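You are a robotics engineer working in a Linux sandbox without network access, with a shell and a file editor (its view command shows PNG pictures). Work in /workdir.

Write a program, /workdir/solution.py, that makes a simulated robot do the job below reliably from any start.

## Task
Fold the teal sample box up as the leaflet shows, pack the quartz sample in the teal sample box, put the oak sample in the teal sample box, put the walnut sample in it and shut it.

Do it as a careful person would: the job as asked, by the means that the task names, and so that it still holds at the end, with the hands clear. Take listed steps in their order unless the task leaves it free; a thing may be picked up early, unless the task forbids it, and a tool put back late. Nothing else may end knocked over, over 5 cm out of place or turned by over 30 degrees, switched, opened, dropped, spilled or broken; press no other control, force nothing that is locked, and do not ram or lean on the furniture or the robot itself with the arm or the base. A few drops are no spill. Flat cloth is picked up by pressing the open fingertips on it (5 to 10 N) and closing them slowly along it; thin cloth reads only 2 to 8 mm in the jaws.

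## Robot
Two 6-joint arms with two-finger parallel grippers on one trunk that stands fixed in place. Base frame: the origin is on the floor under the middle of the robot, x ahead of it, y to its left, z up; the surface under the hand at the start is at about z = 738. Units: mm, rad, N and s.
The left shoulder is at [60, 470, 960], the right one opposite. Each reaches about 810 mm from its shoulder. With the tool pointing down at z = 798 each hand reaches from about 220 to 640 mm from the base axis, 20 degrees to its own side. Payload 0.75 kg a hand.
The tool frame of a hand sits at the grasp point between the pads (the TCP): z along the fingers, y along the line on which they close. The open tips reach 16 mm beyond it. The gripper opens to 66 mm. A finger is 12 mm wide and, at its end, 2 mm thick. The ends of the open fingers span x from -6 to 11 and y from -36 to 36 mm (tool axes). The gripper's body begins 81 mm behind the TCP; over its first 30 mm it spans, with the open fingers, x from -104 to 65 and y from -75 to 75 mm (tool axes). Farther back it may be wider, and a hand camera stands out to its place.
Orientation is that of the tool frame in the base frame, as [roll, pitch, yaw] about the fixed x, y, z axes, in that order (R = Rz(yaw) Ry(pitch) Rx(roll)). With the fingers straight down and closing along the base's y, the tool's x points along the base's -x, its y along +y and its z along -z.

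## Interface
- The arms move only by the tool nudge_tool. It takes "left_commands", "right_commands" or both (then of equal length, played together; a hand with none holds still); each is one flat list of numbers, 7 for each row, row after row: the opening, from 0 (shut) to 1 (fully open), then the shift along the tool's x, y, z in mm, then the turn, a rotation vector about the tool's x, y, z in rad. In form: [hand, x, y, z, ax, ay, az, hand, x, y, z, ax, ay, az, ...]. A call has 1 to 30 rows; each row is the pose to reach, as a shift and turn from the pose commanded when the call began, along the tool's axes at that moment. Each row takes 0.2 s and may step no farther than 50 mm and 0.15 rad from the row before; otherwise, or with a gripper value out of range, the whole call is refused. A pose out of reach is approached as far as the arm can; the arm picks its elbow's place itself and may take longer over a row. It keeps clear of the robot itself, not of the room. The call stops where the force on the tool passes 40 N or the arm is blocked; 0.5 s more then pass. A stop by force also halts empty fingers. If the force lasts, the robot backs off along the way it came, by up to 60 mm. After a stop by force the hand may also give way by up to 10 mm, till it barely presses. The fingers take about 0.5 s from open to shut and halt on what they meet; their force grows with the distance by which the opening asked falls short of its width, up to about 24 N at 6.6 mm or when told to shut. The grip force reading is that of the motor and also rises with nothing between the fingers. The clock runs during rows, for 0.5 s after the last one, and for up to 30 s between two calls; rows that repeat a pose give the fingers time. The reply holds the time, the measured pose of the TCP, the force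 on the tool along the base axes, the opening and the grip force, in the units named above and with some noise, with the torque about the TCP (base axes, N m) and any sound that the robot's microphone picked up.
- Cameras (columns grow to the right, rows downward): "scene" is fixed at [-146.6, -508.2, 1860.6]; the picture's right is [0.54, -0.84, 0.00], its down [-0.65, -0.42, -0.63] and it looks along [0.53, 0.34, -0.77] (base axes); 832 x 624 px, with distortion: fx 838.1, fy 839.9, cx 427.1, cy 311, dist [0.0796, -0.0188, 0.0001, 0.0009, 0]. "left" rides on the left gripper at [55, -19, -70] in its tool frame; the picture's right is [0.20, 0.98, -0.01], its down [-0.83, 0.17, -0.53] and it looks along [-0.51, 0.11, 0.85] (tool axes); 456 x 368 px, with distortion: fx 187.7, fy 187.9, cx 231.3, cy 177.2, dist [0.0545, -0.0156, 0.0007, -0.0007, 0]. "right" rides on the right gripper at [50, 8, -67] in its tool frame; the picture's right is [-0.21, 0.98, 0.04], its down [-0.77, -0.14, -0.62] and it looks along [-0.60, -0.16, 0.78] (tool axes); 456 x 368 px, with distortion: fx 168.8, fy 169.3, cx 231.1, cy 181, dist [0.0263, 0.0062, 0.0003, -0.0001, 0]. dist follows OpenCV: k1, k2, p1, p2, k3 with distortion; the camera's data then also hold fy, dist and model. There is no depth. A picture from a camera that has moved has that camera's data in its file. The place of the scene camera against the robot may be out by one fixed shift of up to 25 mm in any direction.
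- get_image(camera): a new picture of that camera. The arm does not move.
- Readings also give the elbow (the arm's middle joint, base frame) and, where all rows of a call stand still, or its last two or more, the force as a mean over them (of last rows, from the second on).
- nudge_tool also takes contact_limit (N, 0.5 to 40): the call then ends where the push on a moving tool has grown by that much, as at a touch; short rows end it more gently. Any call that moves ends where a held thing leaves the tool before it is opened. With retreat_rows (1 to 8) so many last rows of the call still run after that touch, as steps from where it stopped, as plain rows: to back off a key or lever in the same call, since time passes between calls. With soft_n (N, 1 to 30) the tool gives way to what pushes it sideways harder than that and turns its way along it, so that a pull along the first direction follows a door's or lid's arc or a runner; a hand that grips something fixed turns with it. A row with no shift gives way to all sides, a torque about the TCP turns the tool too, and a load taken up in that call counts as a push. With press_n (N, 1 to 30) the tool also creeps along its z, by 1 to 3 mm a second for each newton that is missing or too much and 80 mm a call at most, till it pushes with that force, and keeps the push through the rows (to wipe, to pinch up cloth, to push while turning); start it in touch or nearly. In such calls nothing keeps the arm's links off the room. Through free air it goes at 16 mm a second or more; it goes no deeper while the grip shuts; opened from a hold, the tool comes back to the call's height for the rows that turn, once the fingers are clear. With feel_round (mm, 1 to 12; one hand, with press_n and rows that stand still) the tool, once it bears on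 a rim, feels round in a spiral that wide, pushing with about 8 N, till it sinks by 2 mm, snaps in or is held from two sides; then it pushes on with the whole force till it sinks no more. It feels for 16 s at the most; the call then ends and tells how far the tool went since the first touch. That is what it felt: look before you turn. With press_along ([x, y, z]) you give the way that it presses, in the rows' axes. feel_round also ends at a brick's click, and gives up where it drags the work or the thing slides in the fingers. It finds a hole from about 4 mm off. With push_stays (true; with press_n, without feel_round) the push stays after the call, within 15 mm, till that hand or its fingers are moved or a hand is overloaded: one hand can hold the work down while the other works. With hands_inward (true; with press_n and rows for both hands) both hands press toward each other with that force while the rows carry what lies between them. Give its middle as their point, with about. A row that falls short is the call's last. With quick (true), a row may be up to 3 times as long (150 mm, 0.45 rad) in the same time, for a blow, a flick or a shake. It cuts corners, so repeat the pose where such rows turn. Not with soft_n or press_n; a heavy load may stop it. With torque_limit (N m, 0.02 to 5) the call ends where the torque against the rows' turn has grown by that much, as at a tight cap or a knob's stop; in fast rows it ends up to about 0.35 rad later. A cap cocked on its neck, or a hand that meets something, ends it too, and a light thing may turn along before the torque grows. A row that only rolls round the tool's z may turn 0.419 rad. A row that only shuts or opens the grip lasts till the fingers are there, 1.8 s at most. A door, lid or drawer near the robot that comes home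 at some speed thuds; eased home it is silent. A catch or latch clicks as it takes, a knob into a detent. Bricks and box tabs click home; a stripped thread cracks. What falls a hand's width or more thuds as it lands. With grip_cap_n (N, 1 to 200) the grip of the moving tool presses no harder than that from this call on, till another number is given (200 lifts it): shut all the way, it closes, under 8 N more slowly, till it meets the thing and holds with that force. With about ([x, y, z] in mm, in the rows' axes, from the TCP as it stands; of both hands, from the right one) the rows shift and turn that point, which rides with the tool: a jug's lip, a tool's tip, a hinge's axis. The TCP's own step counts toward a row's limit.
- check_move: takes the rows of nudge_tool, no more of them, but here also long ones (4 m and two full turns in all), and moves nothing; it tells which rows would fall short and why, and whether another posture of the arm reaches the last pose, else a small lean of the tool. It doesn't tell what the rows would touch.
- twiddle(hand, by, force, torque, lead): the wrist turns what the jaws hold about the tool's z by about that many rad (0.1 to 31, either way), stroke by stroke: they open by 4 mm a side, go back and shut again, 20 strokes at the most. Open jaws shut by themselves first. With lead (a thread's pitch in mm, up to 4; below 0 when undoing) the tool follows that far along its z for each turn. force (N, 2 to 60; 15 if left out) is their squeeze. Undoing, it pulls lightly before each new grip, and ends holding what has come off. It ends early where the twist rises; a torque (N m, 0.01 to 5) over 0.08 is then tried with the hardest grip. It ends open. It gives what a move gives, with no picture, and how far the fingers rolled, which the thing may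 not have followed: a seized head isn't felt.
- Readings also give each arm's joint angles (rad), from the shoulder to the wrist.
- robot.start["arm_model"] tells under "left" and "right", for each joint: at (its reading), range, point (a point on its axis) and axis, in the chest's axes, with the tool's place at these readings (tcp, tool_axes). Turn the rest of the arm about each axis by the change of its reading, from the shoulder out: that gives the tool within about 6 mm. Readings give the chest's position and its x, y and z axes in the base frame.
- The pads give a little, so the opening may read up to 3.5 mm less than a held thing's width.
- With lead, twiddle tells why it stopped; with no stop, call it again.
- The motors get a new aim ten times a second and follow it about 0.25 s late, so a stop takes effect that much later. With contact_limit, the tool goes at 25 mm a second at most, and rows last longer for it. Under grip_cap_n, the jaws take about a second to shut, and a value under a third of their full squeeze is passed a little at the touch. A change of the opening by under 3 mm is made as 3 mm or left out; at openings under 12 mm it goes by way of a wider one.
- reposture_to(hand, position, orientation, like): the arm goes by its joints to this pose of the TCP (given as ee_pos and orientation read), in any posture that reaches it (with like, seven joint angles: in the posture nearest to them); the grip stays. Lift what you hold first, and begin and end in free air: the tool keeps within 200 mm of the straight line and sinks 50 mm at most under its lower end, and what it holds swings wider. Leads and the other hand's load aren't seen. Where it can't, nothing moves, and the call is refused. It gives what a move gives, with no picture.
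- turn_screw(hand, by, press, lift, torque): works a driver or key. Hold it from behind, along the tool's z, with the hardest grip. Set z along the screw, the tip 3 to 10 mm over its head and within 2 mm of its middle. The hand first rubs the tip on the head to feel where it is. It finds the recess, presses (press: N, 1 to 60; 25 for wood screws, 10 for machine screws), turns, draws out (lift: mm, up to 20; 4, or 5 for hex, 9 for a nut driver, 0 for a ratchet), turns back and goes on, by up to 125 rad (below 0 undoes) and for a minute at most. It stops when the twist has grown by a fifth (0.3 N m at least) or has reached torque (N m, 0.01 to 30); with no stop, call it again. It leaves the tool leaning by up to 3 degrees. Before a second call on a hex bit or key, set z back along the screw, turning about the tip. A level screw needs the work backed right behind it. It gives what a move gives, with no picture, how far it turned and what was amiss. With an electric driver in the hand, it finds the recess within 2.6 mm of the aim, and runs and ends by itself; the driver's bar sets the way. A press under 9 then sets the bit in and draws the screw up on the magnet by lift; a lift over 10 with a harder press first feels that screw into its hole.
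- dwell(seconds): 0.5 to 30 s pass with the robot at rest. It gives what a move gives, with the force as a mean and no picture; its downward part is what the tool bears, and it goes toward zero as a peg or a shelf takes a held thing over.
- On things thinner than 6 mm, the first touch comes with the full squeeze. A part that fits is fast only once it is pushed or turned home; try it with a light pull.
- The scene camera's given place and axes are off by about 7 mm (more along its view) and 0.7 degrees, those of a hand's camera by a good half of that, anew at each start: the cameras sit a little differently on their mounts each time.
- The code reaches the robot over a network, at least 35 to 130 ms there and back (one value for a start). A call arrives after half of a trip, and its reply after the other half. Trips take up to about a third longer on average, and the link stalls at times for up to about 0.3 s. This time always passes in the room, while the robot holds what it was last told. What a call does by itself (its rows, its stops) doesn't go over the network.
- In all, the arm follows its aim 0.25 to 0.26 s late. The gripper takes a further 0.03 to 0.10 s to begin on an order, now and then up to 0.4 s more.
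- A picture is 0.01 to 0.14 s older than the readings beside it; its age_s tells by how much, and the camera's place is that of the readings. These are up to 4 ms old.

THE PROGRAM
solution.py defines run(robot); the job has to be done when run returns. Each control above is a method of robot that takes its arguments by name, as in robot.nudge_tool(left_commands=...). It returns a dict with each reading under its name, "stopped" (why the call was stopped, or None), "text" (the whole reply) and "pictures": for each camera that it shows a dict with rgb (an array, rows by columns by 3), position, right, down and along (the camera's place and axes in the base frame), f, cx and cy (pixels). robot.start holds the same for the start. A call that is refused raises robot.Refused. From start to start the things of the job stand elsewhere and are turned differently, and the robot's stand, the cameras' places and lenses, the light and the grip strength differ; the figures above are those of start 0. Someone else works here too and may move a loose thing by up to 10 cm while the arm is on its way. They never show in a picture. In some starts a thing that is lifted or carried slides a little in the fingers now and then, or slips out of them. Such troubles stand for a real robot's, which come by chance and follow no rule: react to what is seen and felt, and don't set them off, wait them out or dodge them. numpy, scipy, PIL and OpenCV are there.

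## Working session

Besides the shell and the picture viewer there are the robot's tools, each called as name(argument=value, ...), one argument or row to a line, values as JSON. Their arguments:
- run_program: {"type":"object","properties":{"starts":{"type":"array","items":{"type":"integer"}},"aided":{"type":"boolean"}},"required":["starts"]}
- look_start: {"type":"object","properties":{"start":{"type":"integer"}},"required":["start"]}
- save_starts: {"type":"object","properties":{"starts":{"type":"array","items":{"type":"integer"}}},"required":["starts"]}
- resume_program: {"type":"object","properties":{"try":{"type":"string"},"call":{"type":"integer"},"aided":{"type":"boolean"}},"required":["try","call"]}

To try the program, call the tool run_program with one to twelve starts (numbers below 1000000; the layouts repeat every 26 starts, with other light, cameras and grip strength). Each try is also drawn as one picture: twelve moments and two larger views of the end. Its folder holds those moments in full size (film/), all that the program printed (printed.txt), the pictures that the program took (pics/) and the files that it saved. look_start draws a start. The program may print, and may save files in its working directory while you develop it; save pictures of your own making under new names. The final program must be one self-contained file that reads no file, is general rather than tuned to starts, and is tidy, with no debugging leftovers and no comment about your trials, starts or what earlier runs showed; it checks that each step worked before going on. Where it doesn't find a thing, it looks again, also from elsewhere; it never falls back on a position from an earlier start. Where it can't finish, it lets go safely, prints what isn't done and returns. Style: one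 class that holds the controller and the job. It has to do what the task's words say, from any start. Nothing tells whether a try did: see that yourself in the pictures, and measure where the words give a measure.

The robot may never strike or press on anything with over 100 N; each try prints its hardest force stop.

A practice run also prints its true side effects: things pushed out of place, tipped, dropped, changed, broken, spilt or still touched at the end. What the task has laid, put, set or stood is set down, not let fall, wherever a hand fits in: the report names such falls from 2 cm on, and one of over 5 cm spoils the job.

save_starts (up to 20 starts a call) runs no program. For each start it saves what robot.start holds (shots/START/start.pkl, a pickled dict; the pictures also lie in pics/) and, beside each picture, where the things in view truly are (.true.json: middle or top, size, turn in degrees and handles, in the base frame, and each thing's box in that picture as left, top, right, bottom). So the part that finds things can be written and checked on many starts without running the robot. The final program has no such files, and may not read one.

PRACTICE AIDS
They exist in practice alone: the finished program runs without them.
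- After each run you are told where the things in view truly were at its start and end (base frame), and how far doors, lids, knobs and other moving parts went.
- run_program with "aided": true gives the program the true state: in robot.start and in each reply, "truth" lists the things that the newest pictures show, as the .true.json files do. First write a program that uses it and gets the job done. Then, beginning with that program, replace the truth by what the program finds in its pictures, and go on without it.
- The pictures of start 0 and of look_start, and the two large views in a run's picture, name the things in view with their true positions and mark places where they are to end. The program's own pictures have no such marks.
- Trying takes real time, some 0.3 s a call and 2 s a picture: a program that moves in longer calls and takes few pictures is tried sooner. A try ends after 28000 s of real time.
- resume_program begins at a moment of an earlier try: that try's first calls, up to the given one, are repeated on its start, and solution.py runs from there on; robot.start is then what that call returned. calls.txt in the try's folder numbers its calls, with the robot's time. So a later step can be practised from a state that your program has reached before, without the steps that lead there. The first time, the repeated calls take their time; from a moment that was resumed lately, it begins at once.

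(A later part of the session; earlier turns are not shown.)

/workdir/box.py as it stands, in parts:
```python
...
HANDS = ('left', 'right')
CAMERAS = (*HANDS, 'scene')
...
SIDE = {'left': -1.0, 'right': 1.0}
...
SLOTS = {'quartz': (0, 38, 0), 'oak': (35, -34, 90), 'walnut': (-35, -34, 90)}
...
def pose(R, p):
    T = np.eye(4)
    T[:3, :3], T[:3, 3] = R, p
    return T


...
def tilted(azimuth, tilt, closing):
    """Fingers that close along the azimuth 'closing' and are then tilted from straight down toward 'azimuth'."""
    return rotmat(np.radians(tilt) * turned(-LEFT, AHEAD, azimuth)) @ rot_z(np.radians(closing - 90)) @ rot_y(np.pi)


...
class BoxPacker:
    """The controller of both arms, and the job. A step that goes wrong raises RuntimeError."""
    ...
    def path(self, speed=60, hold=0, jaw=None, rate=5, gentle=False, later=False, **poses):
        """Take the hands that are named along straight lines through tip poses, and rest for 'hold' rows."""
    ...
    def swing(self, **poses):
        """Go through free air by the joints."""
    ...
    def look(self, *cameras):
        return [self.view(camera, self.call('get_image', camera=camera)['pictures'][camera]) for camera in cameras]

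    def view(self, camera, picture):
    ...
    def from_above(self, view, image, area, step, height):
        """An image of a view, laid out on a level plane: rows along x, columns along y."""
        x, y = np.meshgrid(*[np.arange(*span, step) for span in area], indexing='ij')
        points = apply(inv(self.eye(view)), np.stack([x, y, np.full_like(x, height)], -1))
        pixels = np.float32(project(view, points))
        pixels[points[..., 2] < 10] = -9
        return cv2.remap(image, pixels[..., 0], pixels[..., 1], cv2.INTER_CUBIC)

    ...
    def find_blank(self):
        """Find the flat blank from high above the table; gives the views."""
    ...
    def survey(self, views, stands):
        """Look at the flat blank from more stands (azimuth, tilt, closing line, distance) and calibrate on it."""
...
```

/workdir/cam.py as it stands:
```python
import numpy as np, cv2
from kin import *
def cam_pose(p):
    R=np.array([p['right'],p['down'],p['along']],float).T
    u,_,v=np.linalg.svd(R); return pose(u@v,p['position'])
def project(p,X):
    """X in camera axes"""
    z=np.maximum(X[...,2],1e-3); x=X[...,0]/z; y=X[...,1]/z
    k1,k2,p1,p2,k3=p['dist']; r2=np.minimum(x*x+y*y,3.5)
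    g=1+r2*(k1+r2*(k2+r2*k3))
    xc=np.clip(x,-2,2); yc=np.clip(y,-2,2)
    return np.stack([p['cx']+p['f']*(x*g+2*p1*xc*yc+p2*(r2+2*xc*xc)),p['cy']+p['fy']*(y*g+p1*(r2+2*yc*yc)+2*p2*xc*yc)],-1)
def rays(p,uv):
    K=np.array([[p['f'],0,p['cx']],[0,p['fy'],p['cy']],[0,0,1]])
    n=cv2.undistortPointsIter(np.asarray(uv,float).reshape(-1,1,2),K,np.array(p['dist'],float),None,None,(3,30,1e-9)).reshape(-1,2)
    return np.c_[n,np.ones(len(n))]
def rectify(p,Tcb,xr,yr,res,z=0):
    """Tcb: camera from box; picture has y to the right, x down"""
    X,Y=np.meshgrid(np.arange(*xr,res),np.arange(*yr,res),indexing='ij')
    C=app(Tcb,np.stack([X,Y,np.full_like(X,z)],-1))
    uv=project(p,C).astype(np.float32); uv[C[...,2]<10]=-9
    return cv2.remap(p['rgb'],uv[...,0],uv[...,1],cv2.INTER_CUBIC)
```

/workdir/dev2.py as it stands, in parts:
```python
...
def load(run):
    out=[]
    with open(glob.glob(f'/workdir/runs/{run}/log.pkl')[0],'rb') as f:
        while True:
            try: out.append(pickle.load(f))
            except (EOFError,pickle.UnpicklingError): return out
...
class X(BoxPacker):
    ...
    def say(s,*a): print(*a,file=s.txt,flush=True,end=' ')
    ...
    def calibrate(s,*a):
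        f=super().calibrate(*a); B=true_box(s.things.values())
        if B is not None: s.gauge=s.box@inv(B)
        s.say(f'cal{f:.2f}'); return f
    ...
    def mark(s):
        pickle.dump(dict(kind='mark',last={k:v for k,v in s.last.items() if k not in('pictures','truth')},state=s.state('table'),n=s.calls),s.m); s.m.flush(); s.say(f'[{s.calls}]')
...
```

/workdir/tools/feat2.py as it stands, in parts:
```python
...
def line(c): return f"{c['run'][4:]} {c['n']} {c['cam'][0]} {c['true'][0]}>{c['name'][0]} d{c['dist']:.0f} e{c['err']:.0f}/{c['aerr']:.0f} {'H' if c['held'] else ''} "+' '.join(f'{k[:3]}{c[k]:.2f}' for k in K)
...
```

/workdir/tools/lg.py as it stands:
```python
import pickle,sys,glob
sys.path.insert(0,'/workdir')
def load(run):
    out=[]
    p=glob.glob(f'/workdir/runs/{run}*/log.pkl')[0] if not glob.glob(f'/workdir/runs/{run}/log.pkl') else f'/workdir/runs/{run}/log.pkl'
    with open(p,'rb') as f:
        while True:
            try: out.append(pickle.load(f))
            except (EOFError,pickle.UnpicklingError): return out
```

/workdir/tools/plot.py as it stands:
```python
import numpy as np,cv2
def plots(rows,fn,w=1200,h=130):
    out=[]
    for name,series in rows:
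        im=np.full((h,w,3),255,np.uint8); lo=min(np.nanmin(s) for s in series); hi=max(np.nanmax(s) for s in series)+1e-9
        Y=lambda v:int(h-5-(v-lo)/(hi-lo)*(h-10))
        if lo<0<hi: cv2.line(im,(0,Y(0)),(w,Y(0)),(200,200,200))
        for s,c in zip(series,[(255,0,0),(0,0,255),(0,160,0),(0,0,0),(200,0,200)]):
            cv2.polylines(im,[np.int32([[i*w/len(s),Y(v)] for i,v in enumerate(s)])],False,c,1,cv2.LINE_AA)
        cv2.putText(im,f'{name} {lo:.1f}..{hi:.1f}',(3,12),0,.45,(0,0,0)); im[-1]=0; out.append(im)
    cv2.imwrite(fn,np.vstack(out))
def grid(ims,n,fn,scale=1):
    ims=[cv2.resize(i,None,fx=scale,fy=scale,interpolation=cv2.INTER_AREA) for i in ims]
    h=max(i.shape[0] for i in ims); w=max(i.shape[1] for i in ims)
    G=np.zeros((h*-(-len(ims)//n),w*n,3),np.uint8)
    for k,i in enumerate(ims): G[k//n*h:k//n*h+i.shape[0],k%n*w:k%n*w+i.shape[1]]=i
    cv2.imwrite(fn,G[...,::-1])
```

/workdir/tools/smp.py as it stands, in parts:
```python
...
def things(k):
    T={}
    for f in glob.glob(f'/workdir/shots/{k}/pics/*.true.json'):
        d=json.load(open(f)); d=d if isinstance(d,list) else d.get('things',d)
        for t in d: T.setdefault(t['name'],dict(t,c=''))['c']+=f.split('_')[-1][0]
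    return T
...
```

save_starts(
  starts=[100,200,201,202,203,204,205,206,207,208,209,210,211,212,213,214,215,216,217,218],
)

```text
shots/100: start.pkl, pics/000_scene.true.json, pics/000_right.true.json, pics/000_left.true.json
shots/200: start.pkl, pics/000_scene.true.json, pics/000_right.true.json, pics/000_left.true.json
shots/201: start.pkl, pics/000_scene.true.json, pics/000_right.true.json, pics/000_left.true.json
shots/202: start.pkl, pics/000_scene.true.json, pics/000_right.true.json, pics/000_left.true.json
shots/203: start.pkl, pics/000_scene.true.json, pics/000_right.true.json, pics/000_left.true.json
shots/204: start.pkl, pics/000_scene.true.json, pics/000_right.true.json, pics/000_left.true.json
shots/205: start.pkl, pics/000_scene.true.json, pics/000_right.true.json, pics/000_left.true.json
shots/206: start.pkl, pics/000_scene.true.json, pics/000_right.true.json, pics/000_left.true.json
shots/207: start.pkl, pics/000_scene.true.json, pics/000_right.true.json, pics/000_left.true.json
shots/208: start.pkl, pics/000_scene.true.json, pics/000_right.true.json, pics/000_left.true.json
shots/209: start.pkl, pics/000_scene.true.json, pics/000_right.true.json, pics/000_left.true.json
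shots/210: start.pkl, pics/000_scene.true.json, pics/000_right.true.json, pics/000_left.true.json
shots/211: start.pkl, pics/000_scene.true.json, pics/000_right.true.json, pics/000_left.true.json
shots/212: start.pkl, pics/000_scene.true.json, pics/000_right.true.json, pics/000_left.true.json
shots/213: start.pkl, pics/000_scene.true.json, pics/000_right.true.json, pics/000_left.true.json
shots/214: start.pkl, pics/000_scene.true.json, pics/000_right.true.json, pics/000_left.true.json
shots/215: start.pkl, pics/000_scene.true.json, pics/000_right.true.json, pics/000_left.true.json
shots/216: start.pkl, pics/000_scene.true.json, pics/000_right.true.json, pics/000_left.true.json
shots/217: start.pkl, pics/000_scene.true.json, pics/000_right.true.json, pics/000_left.true.json
shots/218: start.pkl, pics/000_scene.true.json, pics/000_right.true.json, pics/000_left.true.json
```

```bash
cd /workdir/tools; cat smp.py; cat top.py
```

```text
import json,glob,numpy as np,pickle,sys
def things(k):
    T={}
    for f in glob.glob(f'/workdir/shots/{k}/pics/*.true.json'):
        d=json.load(open(f)); d=d if isinstance(d,list) else d.get('things',d)
        for t in d: T.setdefault(t['name'],dict(t,c=''))['c']+=f.split('_')[-1][0]
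    return T
if __name__=='__main__':
  for k in map(int,sys.argv[1:]):
    T=things(k); b=T.get('teal sample box',{'centre':[0,0]})
    if k==0: print(T['oak sample'])
    o=f'{k:2d} box {b["centre"][0]:.0f},{b["centre"][1]:.0f},{b.get("yaw",b.get("turn"))} '
    for n in ('quartz','oak','walnut'):
        t=T.get(n+' sample')
        if t:
            c=np.array(t['centre']); d=c[:2]-[60,-470]; y=t.get('yaw',t.get('turn'))
            o+=f'| {c[0]:.0f},{c[1]:.0f} r{np.hypot(*d):.0f} a{(y-np.degrees(np.arctan2(d[1],d[0]))+90)%180-90:.0f} {t["c"]} '
        else: o+='| - '
    print(o,[n for n in T if 'sample' not in n])
from lg import *
from plot import *
from cam import *
P=pickle.load(open('/workdir/shots/poses.pkl','rb')); ims=[]
for k in map(int,sys.argv[1:]):
    r=pickle.load(open(f'/workdir/shots/{k}/start.pkl','rb')); p=r['pictures']['scene']
    res=4; im=rectify(p,inv(cam_pose(p)),(0,1000),(-760,760),res,P[k][0][2])
    im=(255*(im/255)**.7).astype(np.uint8); f=lambda x,y:(int((y+760)/res),int(x/res))
    cv2.line(im,f(185,-600),f(185,600),(255,0,0),1)
    for y in (470,-470): cv2.circle(im,f(60,y),int(595/res),(0,0,255),1)
    cv2.rectangle(im,f(420-143,-207),f(420+143,373),(255,0,255),1)
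    im=np.ascontiguousarray(im[::-1,::-1]); cv2.putText(im,str(k),(3,18),0,.6,(255,255,0),2); ims.append(im)
grid(ims,4,'/workdir/pics/a.png',1)
```

```bash
cd /workdir/tools; cat > ly.py <<'EOF'
from smp import *
import os
ks=sorted(int(k) for k in os.listdir('/workdir/shots') if k.isdigit())
for L in range(26):
    o=f'{L:2d}: '
    for k in ks:
        if k%26==L:
            T=things(k); b=T.get('teal sample box')
            if b: o+=f'{k}({b["centre"][0]:.0f},{b["centre"][1]:.0f},{b.get("yaw",b.get("turn")):.0f}) '
    print(o)
EOF
python3 ly.py; cat dry2.py; cat dry3.py
```

```text
 0: 0(460,-36,7) 26(460,-35,7) 52(457,114,7) 78(460,-36,7) 208(460,-35,7) 
 1: 1(433,4,10) 209(425,104,10) 
 2: 2(435,-33,48) 28(376,113,48) 210(435,-33,48) 
 3: 3(519,-188,-6) 211(401,602,39) 
 4: 4(482,263,14) 212(467,13,14) 
 5: 5(494,5,-6) 31(494,5,-6) 213(494,5,-6) 
 6: 6(369,203,-6) 32(369,203,-6) 214(418,-47,-6) 
 7: 7(410,69,-1) 215(410,69,-1) 
 8: 8(415,82,21) 216(415,82,21) 
 9: 9(357,150,-9) 35(336,-99,-9) 217(308,167,36) 
10: 10(355,171,-8) 218(355,171,-8) 
11: 11(417,-75,7) 
12: 12(490,8,21) 38(497,108,21) 
13: 13(505,19,14) 39(505,19,14) 65(505,19,14) 91(505,19,14) 
14: 14(483,48,4) 40(483,48,4) 66(483,48,4) 
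15: 15(390,80,13) 
16: 16(502,-64,7) 
17: 17(470,83,10) 
18: 18(385,243,8) 44(496,49,8) 70(448,-4,8) 200(386,243,8) 
19: 19(288,-67,15) 201(288,-67,15) 
20: 20(333,156,16) 202(380,5,16) 
21: 21(386,209,-1) 47(448,64,-1) 73(501,18,-1) 203(501,18,-1) 
22: 22(416,58,-4) 100(444,312,-4) 204(444,312,-4) 
23: 23(488,191,11) 49(448,38,11) 75(488,191,11) 205(448,38,11) 
24: 24(436,84,32) 50(470,239,32) 206(436,84,32) 
25: 25(440,156,-18) 207(439,56,-18) 
# dry2.py k..: box.py against an ideal robot
import sys,time; sys.path.insert(0,'/workdir')
from dev2 import *
class Ideal:
    Refused=KeyError; n=rows=0
    def __init__(s,start): s.start=start
    def nudge_tool(s,**k):
        j=s.job; r=dict(s.start,text='',stopped=None)
        for h in HANDS:
            q=j.want[h]; r[h+'_joint angles']=list(np.insert(q,2,0)); r[h+'_ee_pos']=list(forward(h,q)[:3,3]); r[h+'_gripper_width']=j.jaw[h]
        s.n+=1; return r
    reposture_to=nudge_tool
class D(BoxPacker):
    tag=''; least={}
    def attempt(s,step,*a): s.tag=step.__name__; s.name=s.tag[:5]+(SHORT.get(a[0],'') if a and isinstance(a[0],str) else ''); return super().attempt(step,*a)
    def send(s):
        for row in s.rows:
            B={h:s.balls(h,min(postures(h,row[h][0] if h in row else s.cmd[h]),key=lambda q:norm(q-s.want[h]))) for h in HANDS}
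            g=(norm(B['left'][0][:,None]-B['right'][0],axis=2)-B['left'][1][:,None]-B['right'][1]).min(); k=getattr(s,'name',''); s.least[k]=round(min(s.least.get(k,999),g))
        super().send()
    def measure(s,v,hinges):
        for n in hinges: s.fold[n]=5 if s.tag=='start_fold' else 90 if s.tag in('roll_front','tuck_lid') else {'flap':57,'front wall':48,'wall top':4,'back wall':25,'lid':3}.get(n,91)
        return 0
    def look(s,*a): return [None]
    def map_table(s,v): s.table=(GRID[...,0]>200)&(GRID[...,1]>-600)
    def see_samples(s,v): return set(s.samples)
    def spot_samples(s,*a,**k): return []
    def holds_sample(s): s.held=min(s.samples,key=lambda n:norm((s.samples[n]-s.goal('right'))[:3,3])); s.rel=inv(s.goal('right'))@s.samples[s.held]; return True
    def grip(s,h,w,*a):
        super().grip(h,w,*a)
        if w==57: T=s.goal(h)@s.rel; s.samples[s.held]=pose(rot_z(np.arctan2(T[1,0],T[0,0])),[*T[:2,3],758.5])
    def rake(s,n): super().rake(n); T=s.samples[n]; T[:2,3]-=100*unit(T[:2,3]-[60,-470]); print('raked')
    def drag(s,target): super().drag(target); s.box=target
def make(k=0):
    R=Ideal(pickle.load(open(f'/workdir/shots/{k}/start.pkl','rb'))); s=R.job=D(R); s.box=shifted([*TRAY_PLACE,740]); s.map_table(0); s.inspect(); return s
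if __name__=='__main__':
    from smp import things
    s=make(); s.samples={n:pose(rot_z(np.radians(t['yaw'])),[*t['centre'][:2],758.5]) for n in SLOTS for t in [things(sys.argv[1])[n+' sample']]}; t0=time.time()
    s.inset=int((sys.argv+[0])[2]); s.place_blank=lambda:0; s.run(); print(s.robot.n,'calls',round(time.time()-t0),'s',s.least,{n:(inv(s.box)@T)[:2,3] for n,T in s.samples.items()})
# dry3.py k..: packing only, and whether the samples are in the picture when they are checked on
from dry2 import *
from smp import things
def margin(s,name):
    v=s.robot.start['pictures']['right']; E=s.goal('right')@shifted(-FINGERTIP)@s.mount['right']
    p=project(v,apply(inv(E)@s.samples[name],1.06*SAMPLE_CORNERS)); return int(min(p.min(),456-p[:,0].max())),int(p[:,1].max())
def check_on(s,name,g): BoxPacker.check_on(s,name,g); s.M.append(margin(s,name))
D.check_on=check_on
for k in sys.argv[1:]:
    s=make(k); s.M=[]; s.samples={n:pose(rot_z(np.radians(t['yaw'])),[*t['centre'][:2],758.5]) for n in SLOTS for t in [things(k).get(n+' sample')] if t}
    s.make_room(s.box); s.bring(*LID_PLACE); s.fold['front wall']=90
    for n in s.samples: s.pack(n)
    print(k,len(s.M),min(m[0] for m in s.M),max(m[1] for m in s.M),end='; ',flush=True)
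```

save_starts(
  starts=[219,220,221,222,223,224,225,226,227,228,229,230,231,232,233,234,235,236,237,238],
)

```text
shots/219: start.pkl, pics/000_scene.true.json, pics/000_right.true.json, pics/000_left.true.json
shots/220: start.pkl, pics/000_scene.true.json, pics/000_right.true.json, pics/000_left.true.json
shots/221: start.pkl, pics/000_scene.true.json, pics/000_right.true.json, pics/000_left.true.json
shots/222: start.pkl, pics/000_scene.true.json, pics/000_right.true.json, pics/000_left.true.json
shots/223: start.pkl, pics/000_scene.true.json, pics/000_right.true.json, pics/000_left.true.json
shots/224: start.pkl, pics/000_scene.true.json, pics/000_right.true.json, pics/000_left.true.json
shots/225: start.pkl, pics/000_scene.true.json, pics/000_right.true.json, pics/000_left.true.json
shots/226: start.pkl, pics/000_scene.true.json, pics/000_right.true.json, pics/000_left.true.json
shots/227: start.pkl, pics/000_scene.true.json, pics/000_right.true.json, pics/000_left.true.json
shots/228: start.pkl, pics/000_scene.true.json, pics/000_right.true.json, pics/000_left.true.json
shots/229: start.pkl, pics/000_scene.true.json, pics/000_right.true.json, pics/000_left.true.json
shots/230: start.pkl, pics/000_scene.true.json, pics/000_right.true.json, pics/000_left.true.json
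shots/231: start.pkl, pics/000_scene.true.json, pics/000_right.true.json, pics/000_left.true.json
shots/232: start.pkl, pics/000_scene.true.json, pics/000_right.true.json, pics/000_left.true.json
shots/233: start.pkl, pics/000_scene.true.json, pics/000_right.true.json, pics/000_left.true.json
shots/234: start.pkl, pics/000_scene.true.json, pics/000_right.true.json, pics/000_left.true.json
shots/235: start.pkl, pics/000_scene.true.json, pics/000_right.true.json, pics/000_left.true.json
shots/236: start.pkl, pics/000_scene.true.json, pics/000_right.true.json, pics/000_left.true.json
shots/237: start.pkl, pics/000_scene.true.json, pics/000_right.true.json, pics/000_left.true.json
shots/238: start.pkl, pics/000_scene.true.json, pics/000_right.true.json, pics/000_left.true.json
```

save_starts(
  starts=[239,240,241,242,243,244,245,246,247,248,249,250,251,252,253,254,255,256,257,258],
)

```text
shots/239: start.pkl, pics/000_scene.true.json, pics/000_right.true.json, pics/000_left.true.json
shots/240: start.pkl, pics/000_scene.true.json, pics/000_right.true.json, pics/000_left.true.json
shots/241: start.pkl, pics/000_scene.true.json, pics/000_right.true.json, pics/000_left.true.json
shots/242: start.pkl, pics/000_scene.true.json, pics/000_right.true.json, pics/000_left.true.json
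shots/243: start.pkl, pics/000_scene.true.json, pics/000_right.true.json, pics/000_left.true.json
shots/244: start.pkl, pics/000_scene.true.json, pics/000_right.true.json, pics/000_left.true.json
shots/245: start.pkl, pics/000_scene.true.json, pics/000_right.true.json, pics/000_left.true.json
shots/246: start.pkl, pics/000_scene.true.json, pics/000_right.true.json, pics/000_left.true.json
shots/247: start.pkl, pics/000_scene.true.json, pics/000_right.true.json, pics/000_left.true.json
shots/248: start.pkl, pics/000_scene.true.json, pics/000_right.true.json, pics/000_left.true.json
shots/249: start.pkl, pics/000_scene.true.json, pics/000_right.true.json, pics/000_left.true.json
shots/250: start.pkl, pics/000_scene.true.json, pics/000_right.true.json, pics/000_left.true.json
shots/251: start.pkl, pics/000_scene.true.json, pics/000_right.true.json, pics/000_left.true.json
shots/252: start.pkl, pics/000_scene.true.json, pics/000_right.true.json, pics/000_left.true.json
shots/253: start.pkl, pics/000_scene.true.json, pics/000_right.true.json, pics/000_left.true.json
shots/254: start.pkl, pics/000_scene.true.json, pics/000_right.true.json, pics/000_left.true.json
shots/255: start.pkl, pics/000_scene.true.json, pics/000_right.true.json, pics/000_left.true.json
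shots/256: start.pkl, pics/000_scene.true.json, pics/000_right.true.json, pics/000_left.true.json
shots/257: start.pkl, pics/000_scene.true.json, pics/000_right.true.json, pics/000_left.true.json
shots/258: start.pkl, pics/000_scene.true.json, pics/000_right.true.json, pics/000_left.true.json
```

save_starts(
  starts=[259,260,261,262,263,264,265,266,267,268,269,270,271,272,273,274,275,276,277,278],
)

```text
shots/259: start.pkl, pics/000_scene.true.json, pics/000_right.true.json, pics/000_left.true.json
shots/260: start.pkl, pics/000_scene.true.json, pics/000_right.true.json, pics/000_left.true.json
shots/261: start.pkl, pics/000_scene.true.json, pics/000_right.true.json, pics/000_left.true.json
shots/262: start.pkl, pics/000_scene.true.json, pics/000_right.true.json, pics/000_left.true.json
shots/263: start.pkl, pics/000_scene.true.json, pics/000_right.true.json, pics/000_left.true.json
shots/264: start.pkl, pics/000_scene.true.json, pics/000_right.true.json, pics/000_left.true.json
shots/265: start.pkl, pics/000_scene.true.json, pics/000_right.true.json, pics/000_left.true.json
shots/266: start.pkl, pics/000_scene.true.json, pics/000_right.true.json, pics/000_left.true.json
shots/267: start.pkl, pics/000_scene.true.json, pics/000_right.true.json, pics/000_left.true.json
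shots/268: start.pkl, pics/000_scene.true.json, pics/000_right.true.json, pics/000_left.true.json
shots/269: start.pkl, pics/000_scene.true.json, pics/000_right.true.json, pics/000_left.true.json
shots/270: start.pkl, pics/000_scene.true.json, pics/000_right.true.json, pics/000_left.true.json
shots/271: start.pkl, pics/000_scene.true.json, pics/000_right.true.json, pics/000_left.true.json
shots/272: start.pkl, pics/000_scene.true.json, pics/000_right.true.json, pics/000_left.true.json
shots/273: start.pkl, pics/000_scene.true.json, pics/000_right.true.json, pics/000_left.true.json
shots/274: start.pkl, pics/000_scene.true.json, pics/000_right.true.json, pics/000_left.true.json
shots/275: start.pkl, pics/000_scene.true.json, pics/000_right.true.json, pics/000_left.true.json
shots/276: start.pkl, pics/000_scene.true.json, pics/000_right.true.json, pics/000_left.true.json
shots/277: start.pkl, pics/000_scene.true.json, pics/000_right.true.json, pics/000_left.true.json
shots/278: start.pkl, pics/000_scene.true.json, pics/000_right.true.json, pics/000_left.true.json
```

save_starts(
  starts=[279,280,281,282,283,284,285,286,287,288,289,290,291,292,293,294,295,296,297,298],
)

```text
shots/279: start.pkl, pics/000_scene.true.json, pics/000_right.true.json, pics/000_left.true.json
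shots/280: start.pkl, pics/000_scene.true.json, pics/000_right.true.json, pics/000_left.true.json
shots/281: start.pkl, pics/000_scene.true.json, pics/000_right.true.json, pics/000_left.true.json
shots/282: start.pkl, pics/000_scene.true.json, pics/000_right.true.json, pics/000_left.true.json
shots/283: start.pkl, pics/000_scene.true.json, pics/000_right.true.json, pics/000_left.true.json
shots/284: start.pkl, pics/000_scene.true.json, pics/000_right.true.json, pics/000_left.true.json
shots/285: start.pkl, pics/000_scene.true.json, pics/000_right.true.json, pics/000_left.true.json
shots/286: start.pkl, pics/000_scene.true.json, pics/000_right.true.json, pics/000_left.true.json
shots/287: start.pkl, pics/000_scene.true.json, pics/000_right.true.json, pics/000_left.true.json
shots/288: start.pkl, pics/000_scene.true.json, pics/000_right.true.json, pics/000_left.true.json
shots/289: start.pkl, pics/000_scene.true.json, pics/000_right.true.json, pics/000_left.true.json
shots/290: start.pkl, pics/000_scene.true.json, pics/000_right.true.json, pics/000_left.true.json
shots/291: start.pkl, pics/000_scene.true.json, pics/000_right.true.json, pics/000_left.true.json
shots/292: start.pkl, pics/000_scene.true.json, pics/000_right.true.json, pics/000_left.true.json
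shots/293: start.pkl, pics/000_scene.true.json, pics/000_right.true.json, pics/000_left.true.json
shots/294: start.pkl, pics/000_scene.true.json, pics/000_right.true.json, pics/000_left.true.json
shots/295: start.pkl, pics/000_scene.true.json, pics/000_right.true.json, pics/000_left.true.json
shots/296: start.pkl, pics/000_scene.true.json, pics/000_right.true.json, pics/000_left.true.json
shots/297: start.pkl, pics/000_scene.true.json, pics/000_right.true.json, pics/000_left.true.json
shots/298: start.pkl, pics/000_scene.true.json, pics/000_right.true.json, pics/000_left.true.json
```

```bash
cd /workdir/tools; cat > ly.py <<'EOF'
from smp import *
import os
ks=sorted(int(k) for k in os.listdir('/workdir/shots') if k.isdigit())
def stands(L):
    G=[]
    for k in ks:
        if k%26==L:
            b=things(k).get('teal sample box')
            if not b: print('(no box',k,end=') '); continue
            v=np.array([*b['centre'][:2],b.get('yaw',b.get('turn'))])
            for g in G:
                if abs(g[0]-v).max()<6: g[1].append(k); break
            else: G.append((v,[k]))
    return G
if __name__=='__main__':
    for L in range(26): print(f'{L:2d}:',' '.join('%d(%.0f,%.0f,%.0f)x%d'%(g[1][0],*g[0],len(g[1])) for g in stands(L)))
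EOF
python3 ly.py
```

```text
 0: 0(460,-36,7)x6 52(457,114,7)x2
 1: 1(433,4,10)x3 209(425,104,10)x1 261(371,150,10)x1
 2: 2(435,-33,48)x3 28(376,113,48)x2 288(382,13,48)x1
 3: 3(519,-188,-6)x2 211(401,602,39)x3
 4: 4(482,263,14)x2 212(467,13,14)x2 290(514,-40,14)x1
 5: 5(494,5,-6)x3 239(438,102,-6)x3
 6: 6(369,203,-6)x2 214(418,-47,-6)x2 266(368,3,-6)x2
 7: 7(410,69,-1)x4 241(505,-35,-1)x1
 8: 8(415,82,21)x5
 9: 9(357,150,-9)x2 35(336,-99,-9)x2 217(308,167,36)x2
10: 10(355,171,-8)x2 244(354,-29,-8)x2 296(454,-30,-8)x1
11: 11(417,-75,7)x2 245(414,24,7)x1 271(407,274,7)x2
12: 12(490,8,21)x3 38(497,108,21)x2 246(396,136,66)x1
13: 13(505,19,14)x6 247(353,167,14)x1
14: 14(483,48,4)x4 222(393,253,4)x2
15: 15(390,80,13)x4
16: 16(502,-64,7)x1 224(494,36,7)x2 250(426,281,7)x1
17: 17(470,83,10)x1 225(284,141,55)x3
18: 18(385,243,8)x3 44(496,49,8)x1 70(448,-4,8)x3
19: 19(288,-67,15)x2 227(267,132,15)x2 253(343,-111,15)x1
20: 20(333,156,16)x3 202(380,5,16)x1 280(429,-46,16)x1
21: 21(386,209,-1)x3 47(448,64,-1)x1 73(501,18,-1)x3
22: 22(416,58,-4)x2 100(444,312,-4)x4
23: 23(488,191,11)x3 49(448,38,11)x4
24: 24(436,84,32)x5 50(470,239,32)x1
25: 25(440,156,-18)x1 207(439,56,-18)x4
```

```bash
cd /workdir/tools; cat > top.py <<'EOF'
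import sys; sys.path.insert(0,'/workdir')
from box import *
from smp import things
from plot import grid
import pickle
ims=[]
for k in map(int,sys.argv[1:]):
    class R: start=pickle.load(open(f'/workdir/shots/{k}/start.pkl','rb'))
    s=BoxPacker(R); v=s.view('scene',R.start['pictures']['scene']); T=things(k); res=4
    im=s.from_above(v,v['rgb'],((0,1000),(-700,900)),res,T['teal sample box']['centre'][2])
    im=(255*(im/255)**.7).astype(np.uint8); f=lambda x,y:(int((y+700)/res),int(x/res))
    cv2.line(im,f(185,-600),f(185,600),(255,0,0),1)
    for y in (470,-470): cv2.circle(im,f(60,y),int(555/res),(0,0,255),1)
    cv2.rectangle(im,f(420-143,-207),f(420+143,373),(255,0,255),1)
    for n in SLOTS:
        if n+' sample' in T: cv2.circle(im,f(*T[n+' sample']['centre'][:2]),10,(255,255,0),1)
    im=np.ascontiguousarray(im[::-1,::-1]); cv2.putText(im,str(k),(3,18),0,.6,(255,255,0),2); ims.append(im)
grid(ims,4,'/workdir/pics/a.png',1)
EOF
python3 top.py 211 217 246 225 271 250 222 227 50 28 100 247 23 4 18 288
```

```text
(no output)
```

View /workdir/pics/a.png

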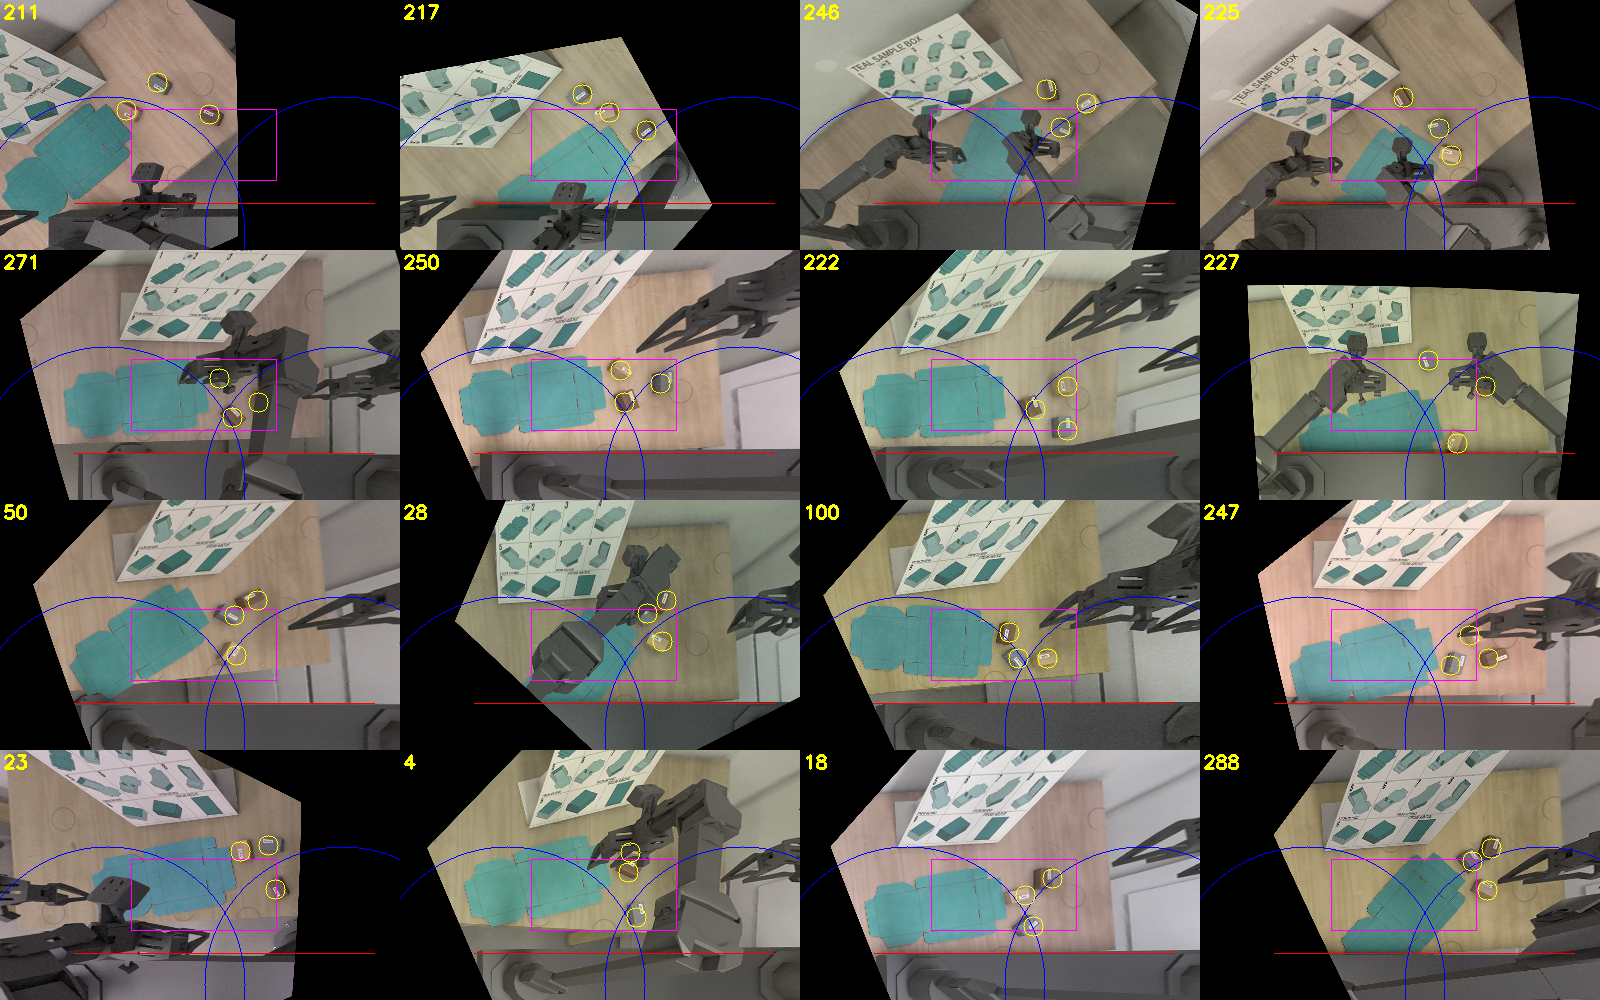

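```bash
cd /workdir
cat > solution.py <<'EOF'
import sys; sys.path.insert(0,'/workdir')
from dev2 import *
@guarded
def run(s):
    for _ in range(3):
        views = s.find_blank()
        s.calibrate(views, (40, 30, 25, 20, 15, 12, 10, 8, 6, 4, 3, 2, 2))
        if s.survey(views, ((90, 35, 40, 260), (90, 15, 90, 190), (130, 25, 170, 260))): break
    s.mark(); s.say(sorted(s.samples))
    for (x,y,z),c in (((400,250,1050),0),((430,250,1050),70),((330,330,1050),-60)):
        s.swing(**{hand: pose(tilted(0, 0, 90 + c * SIDE[hand]), [x, -y * SIDE[hand], z]) for hand in HANDS})
        s.look(*CAMERAS)
EOF
```

```text
(no output)
```

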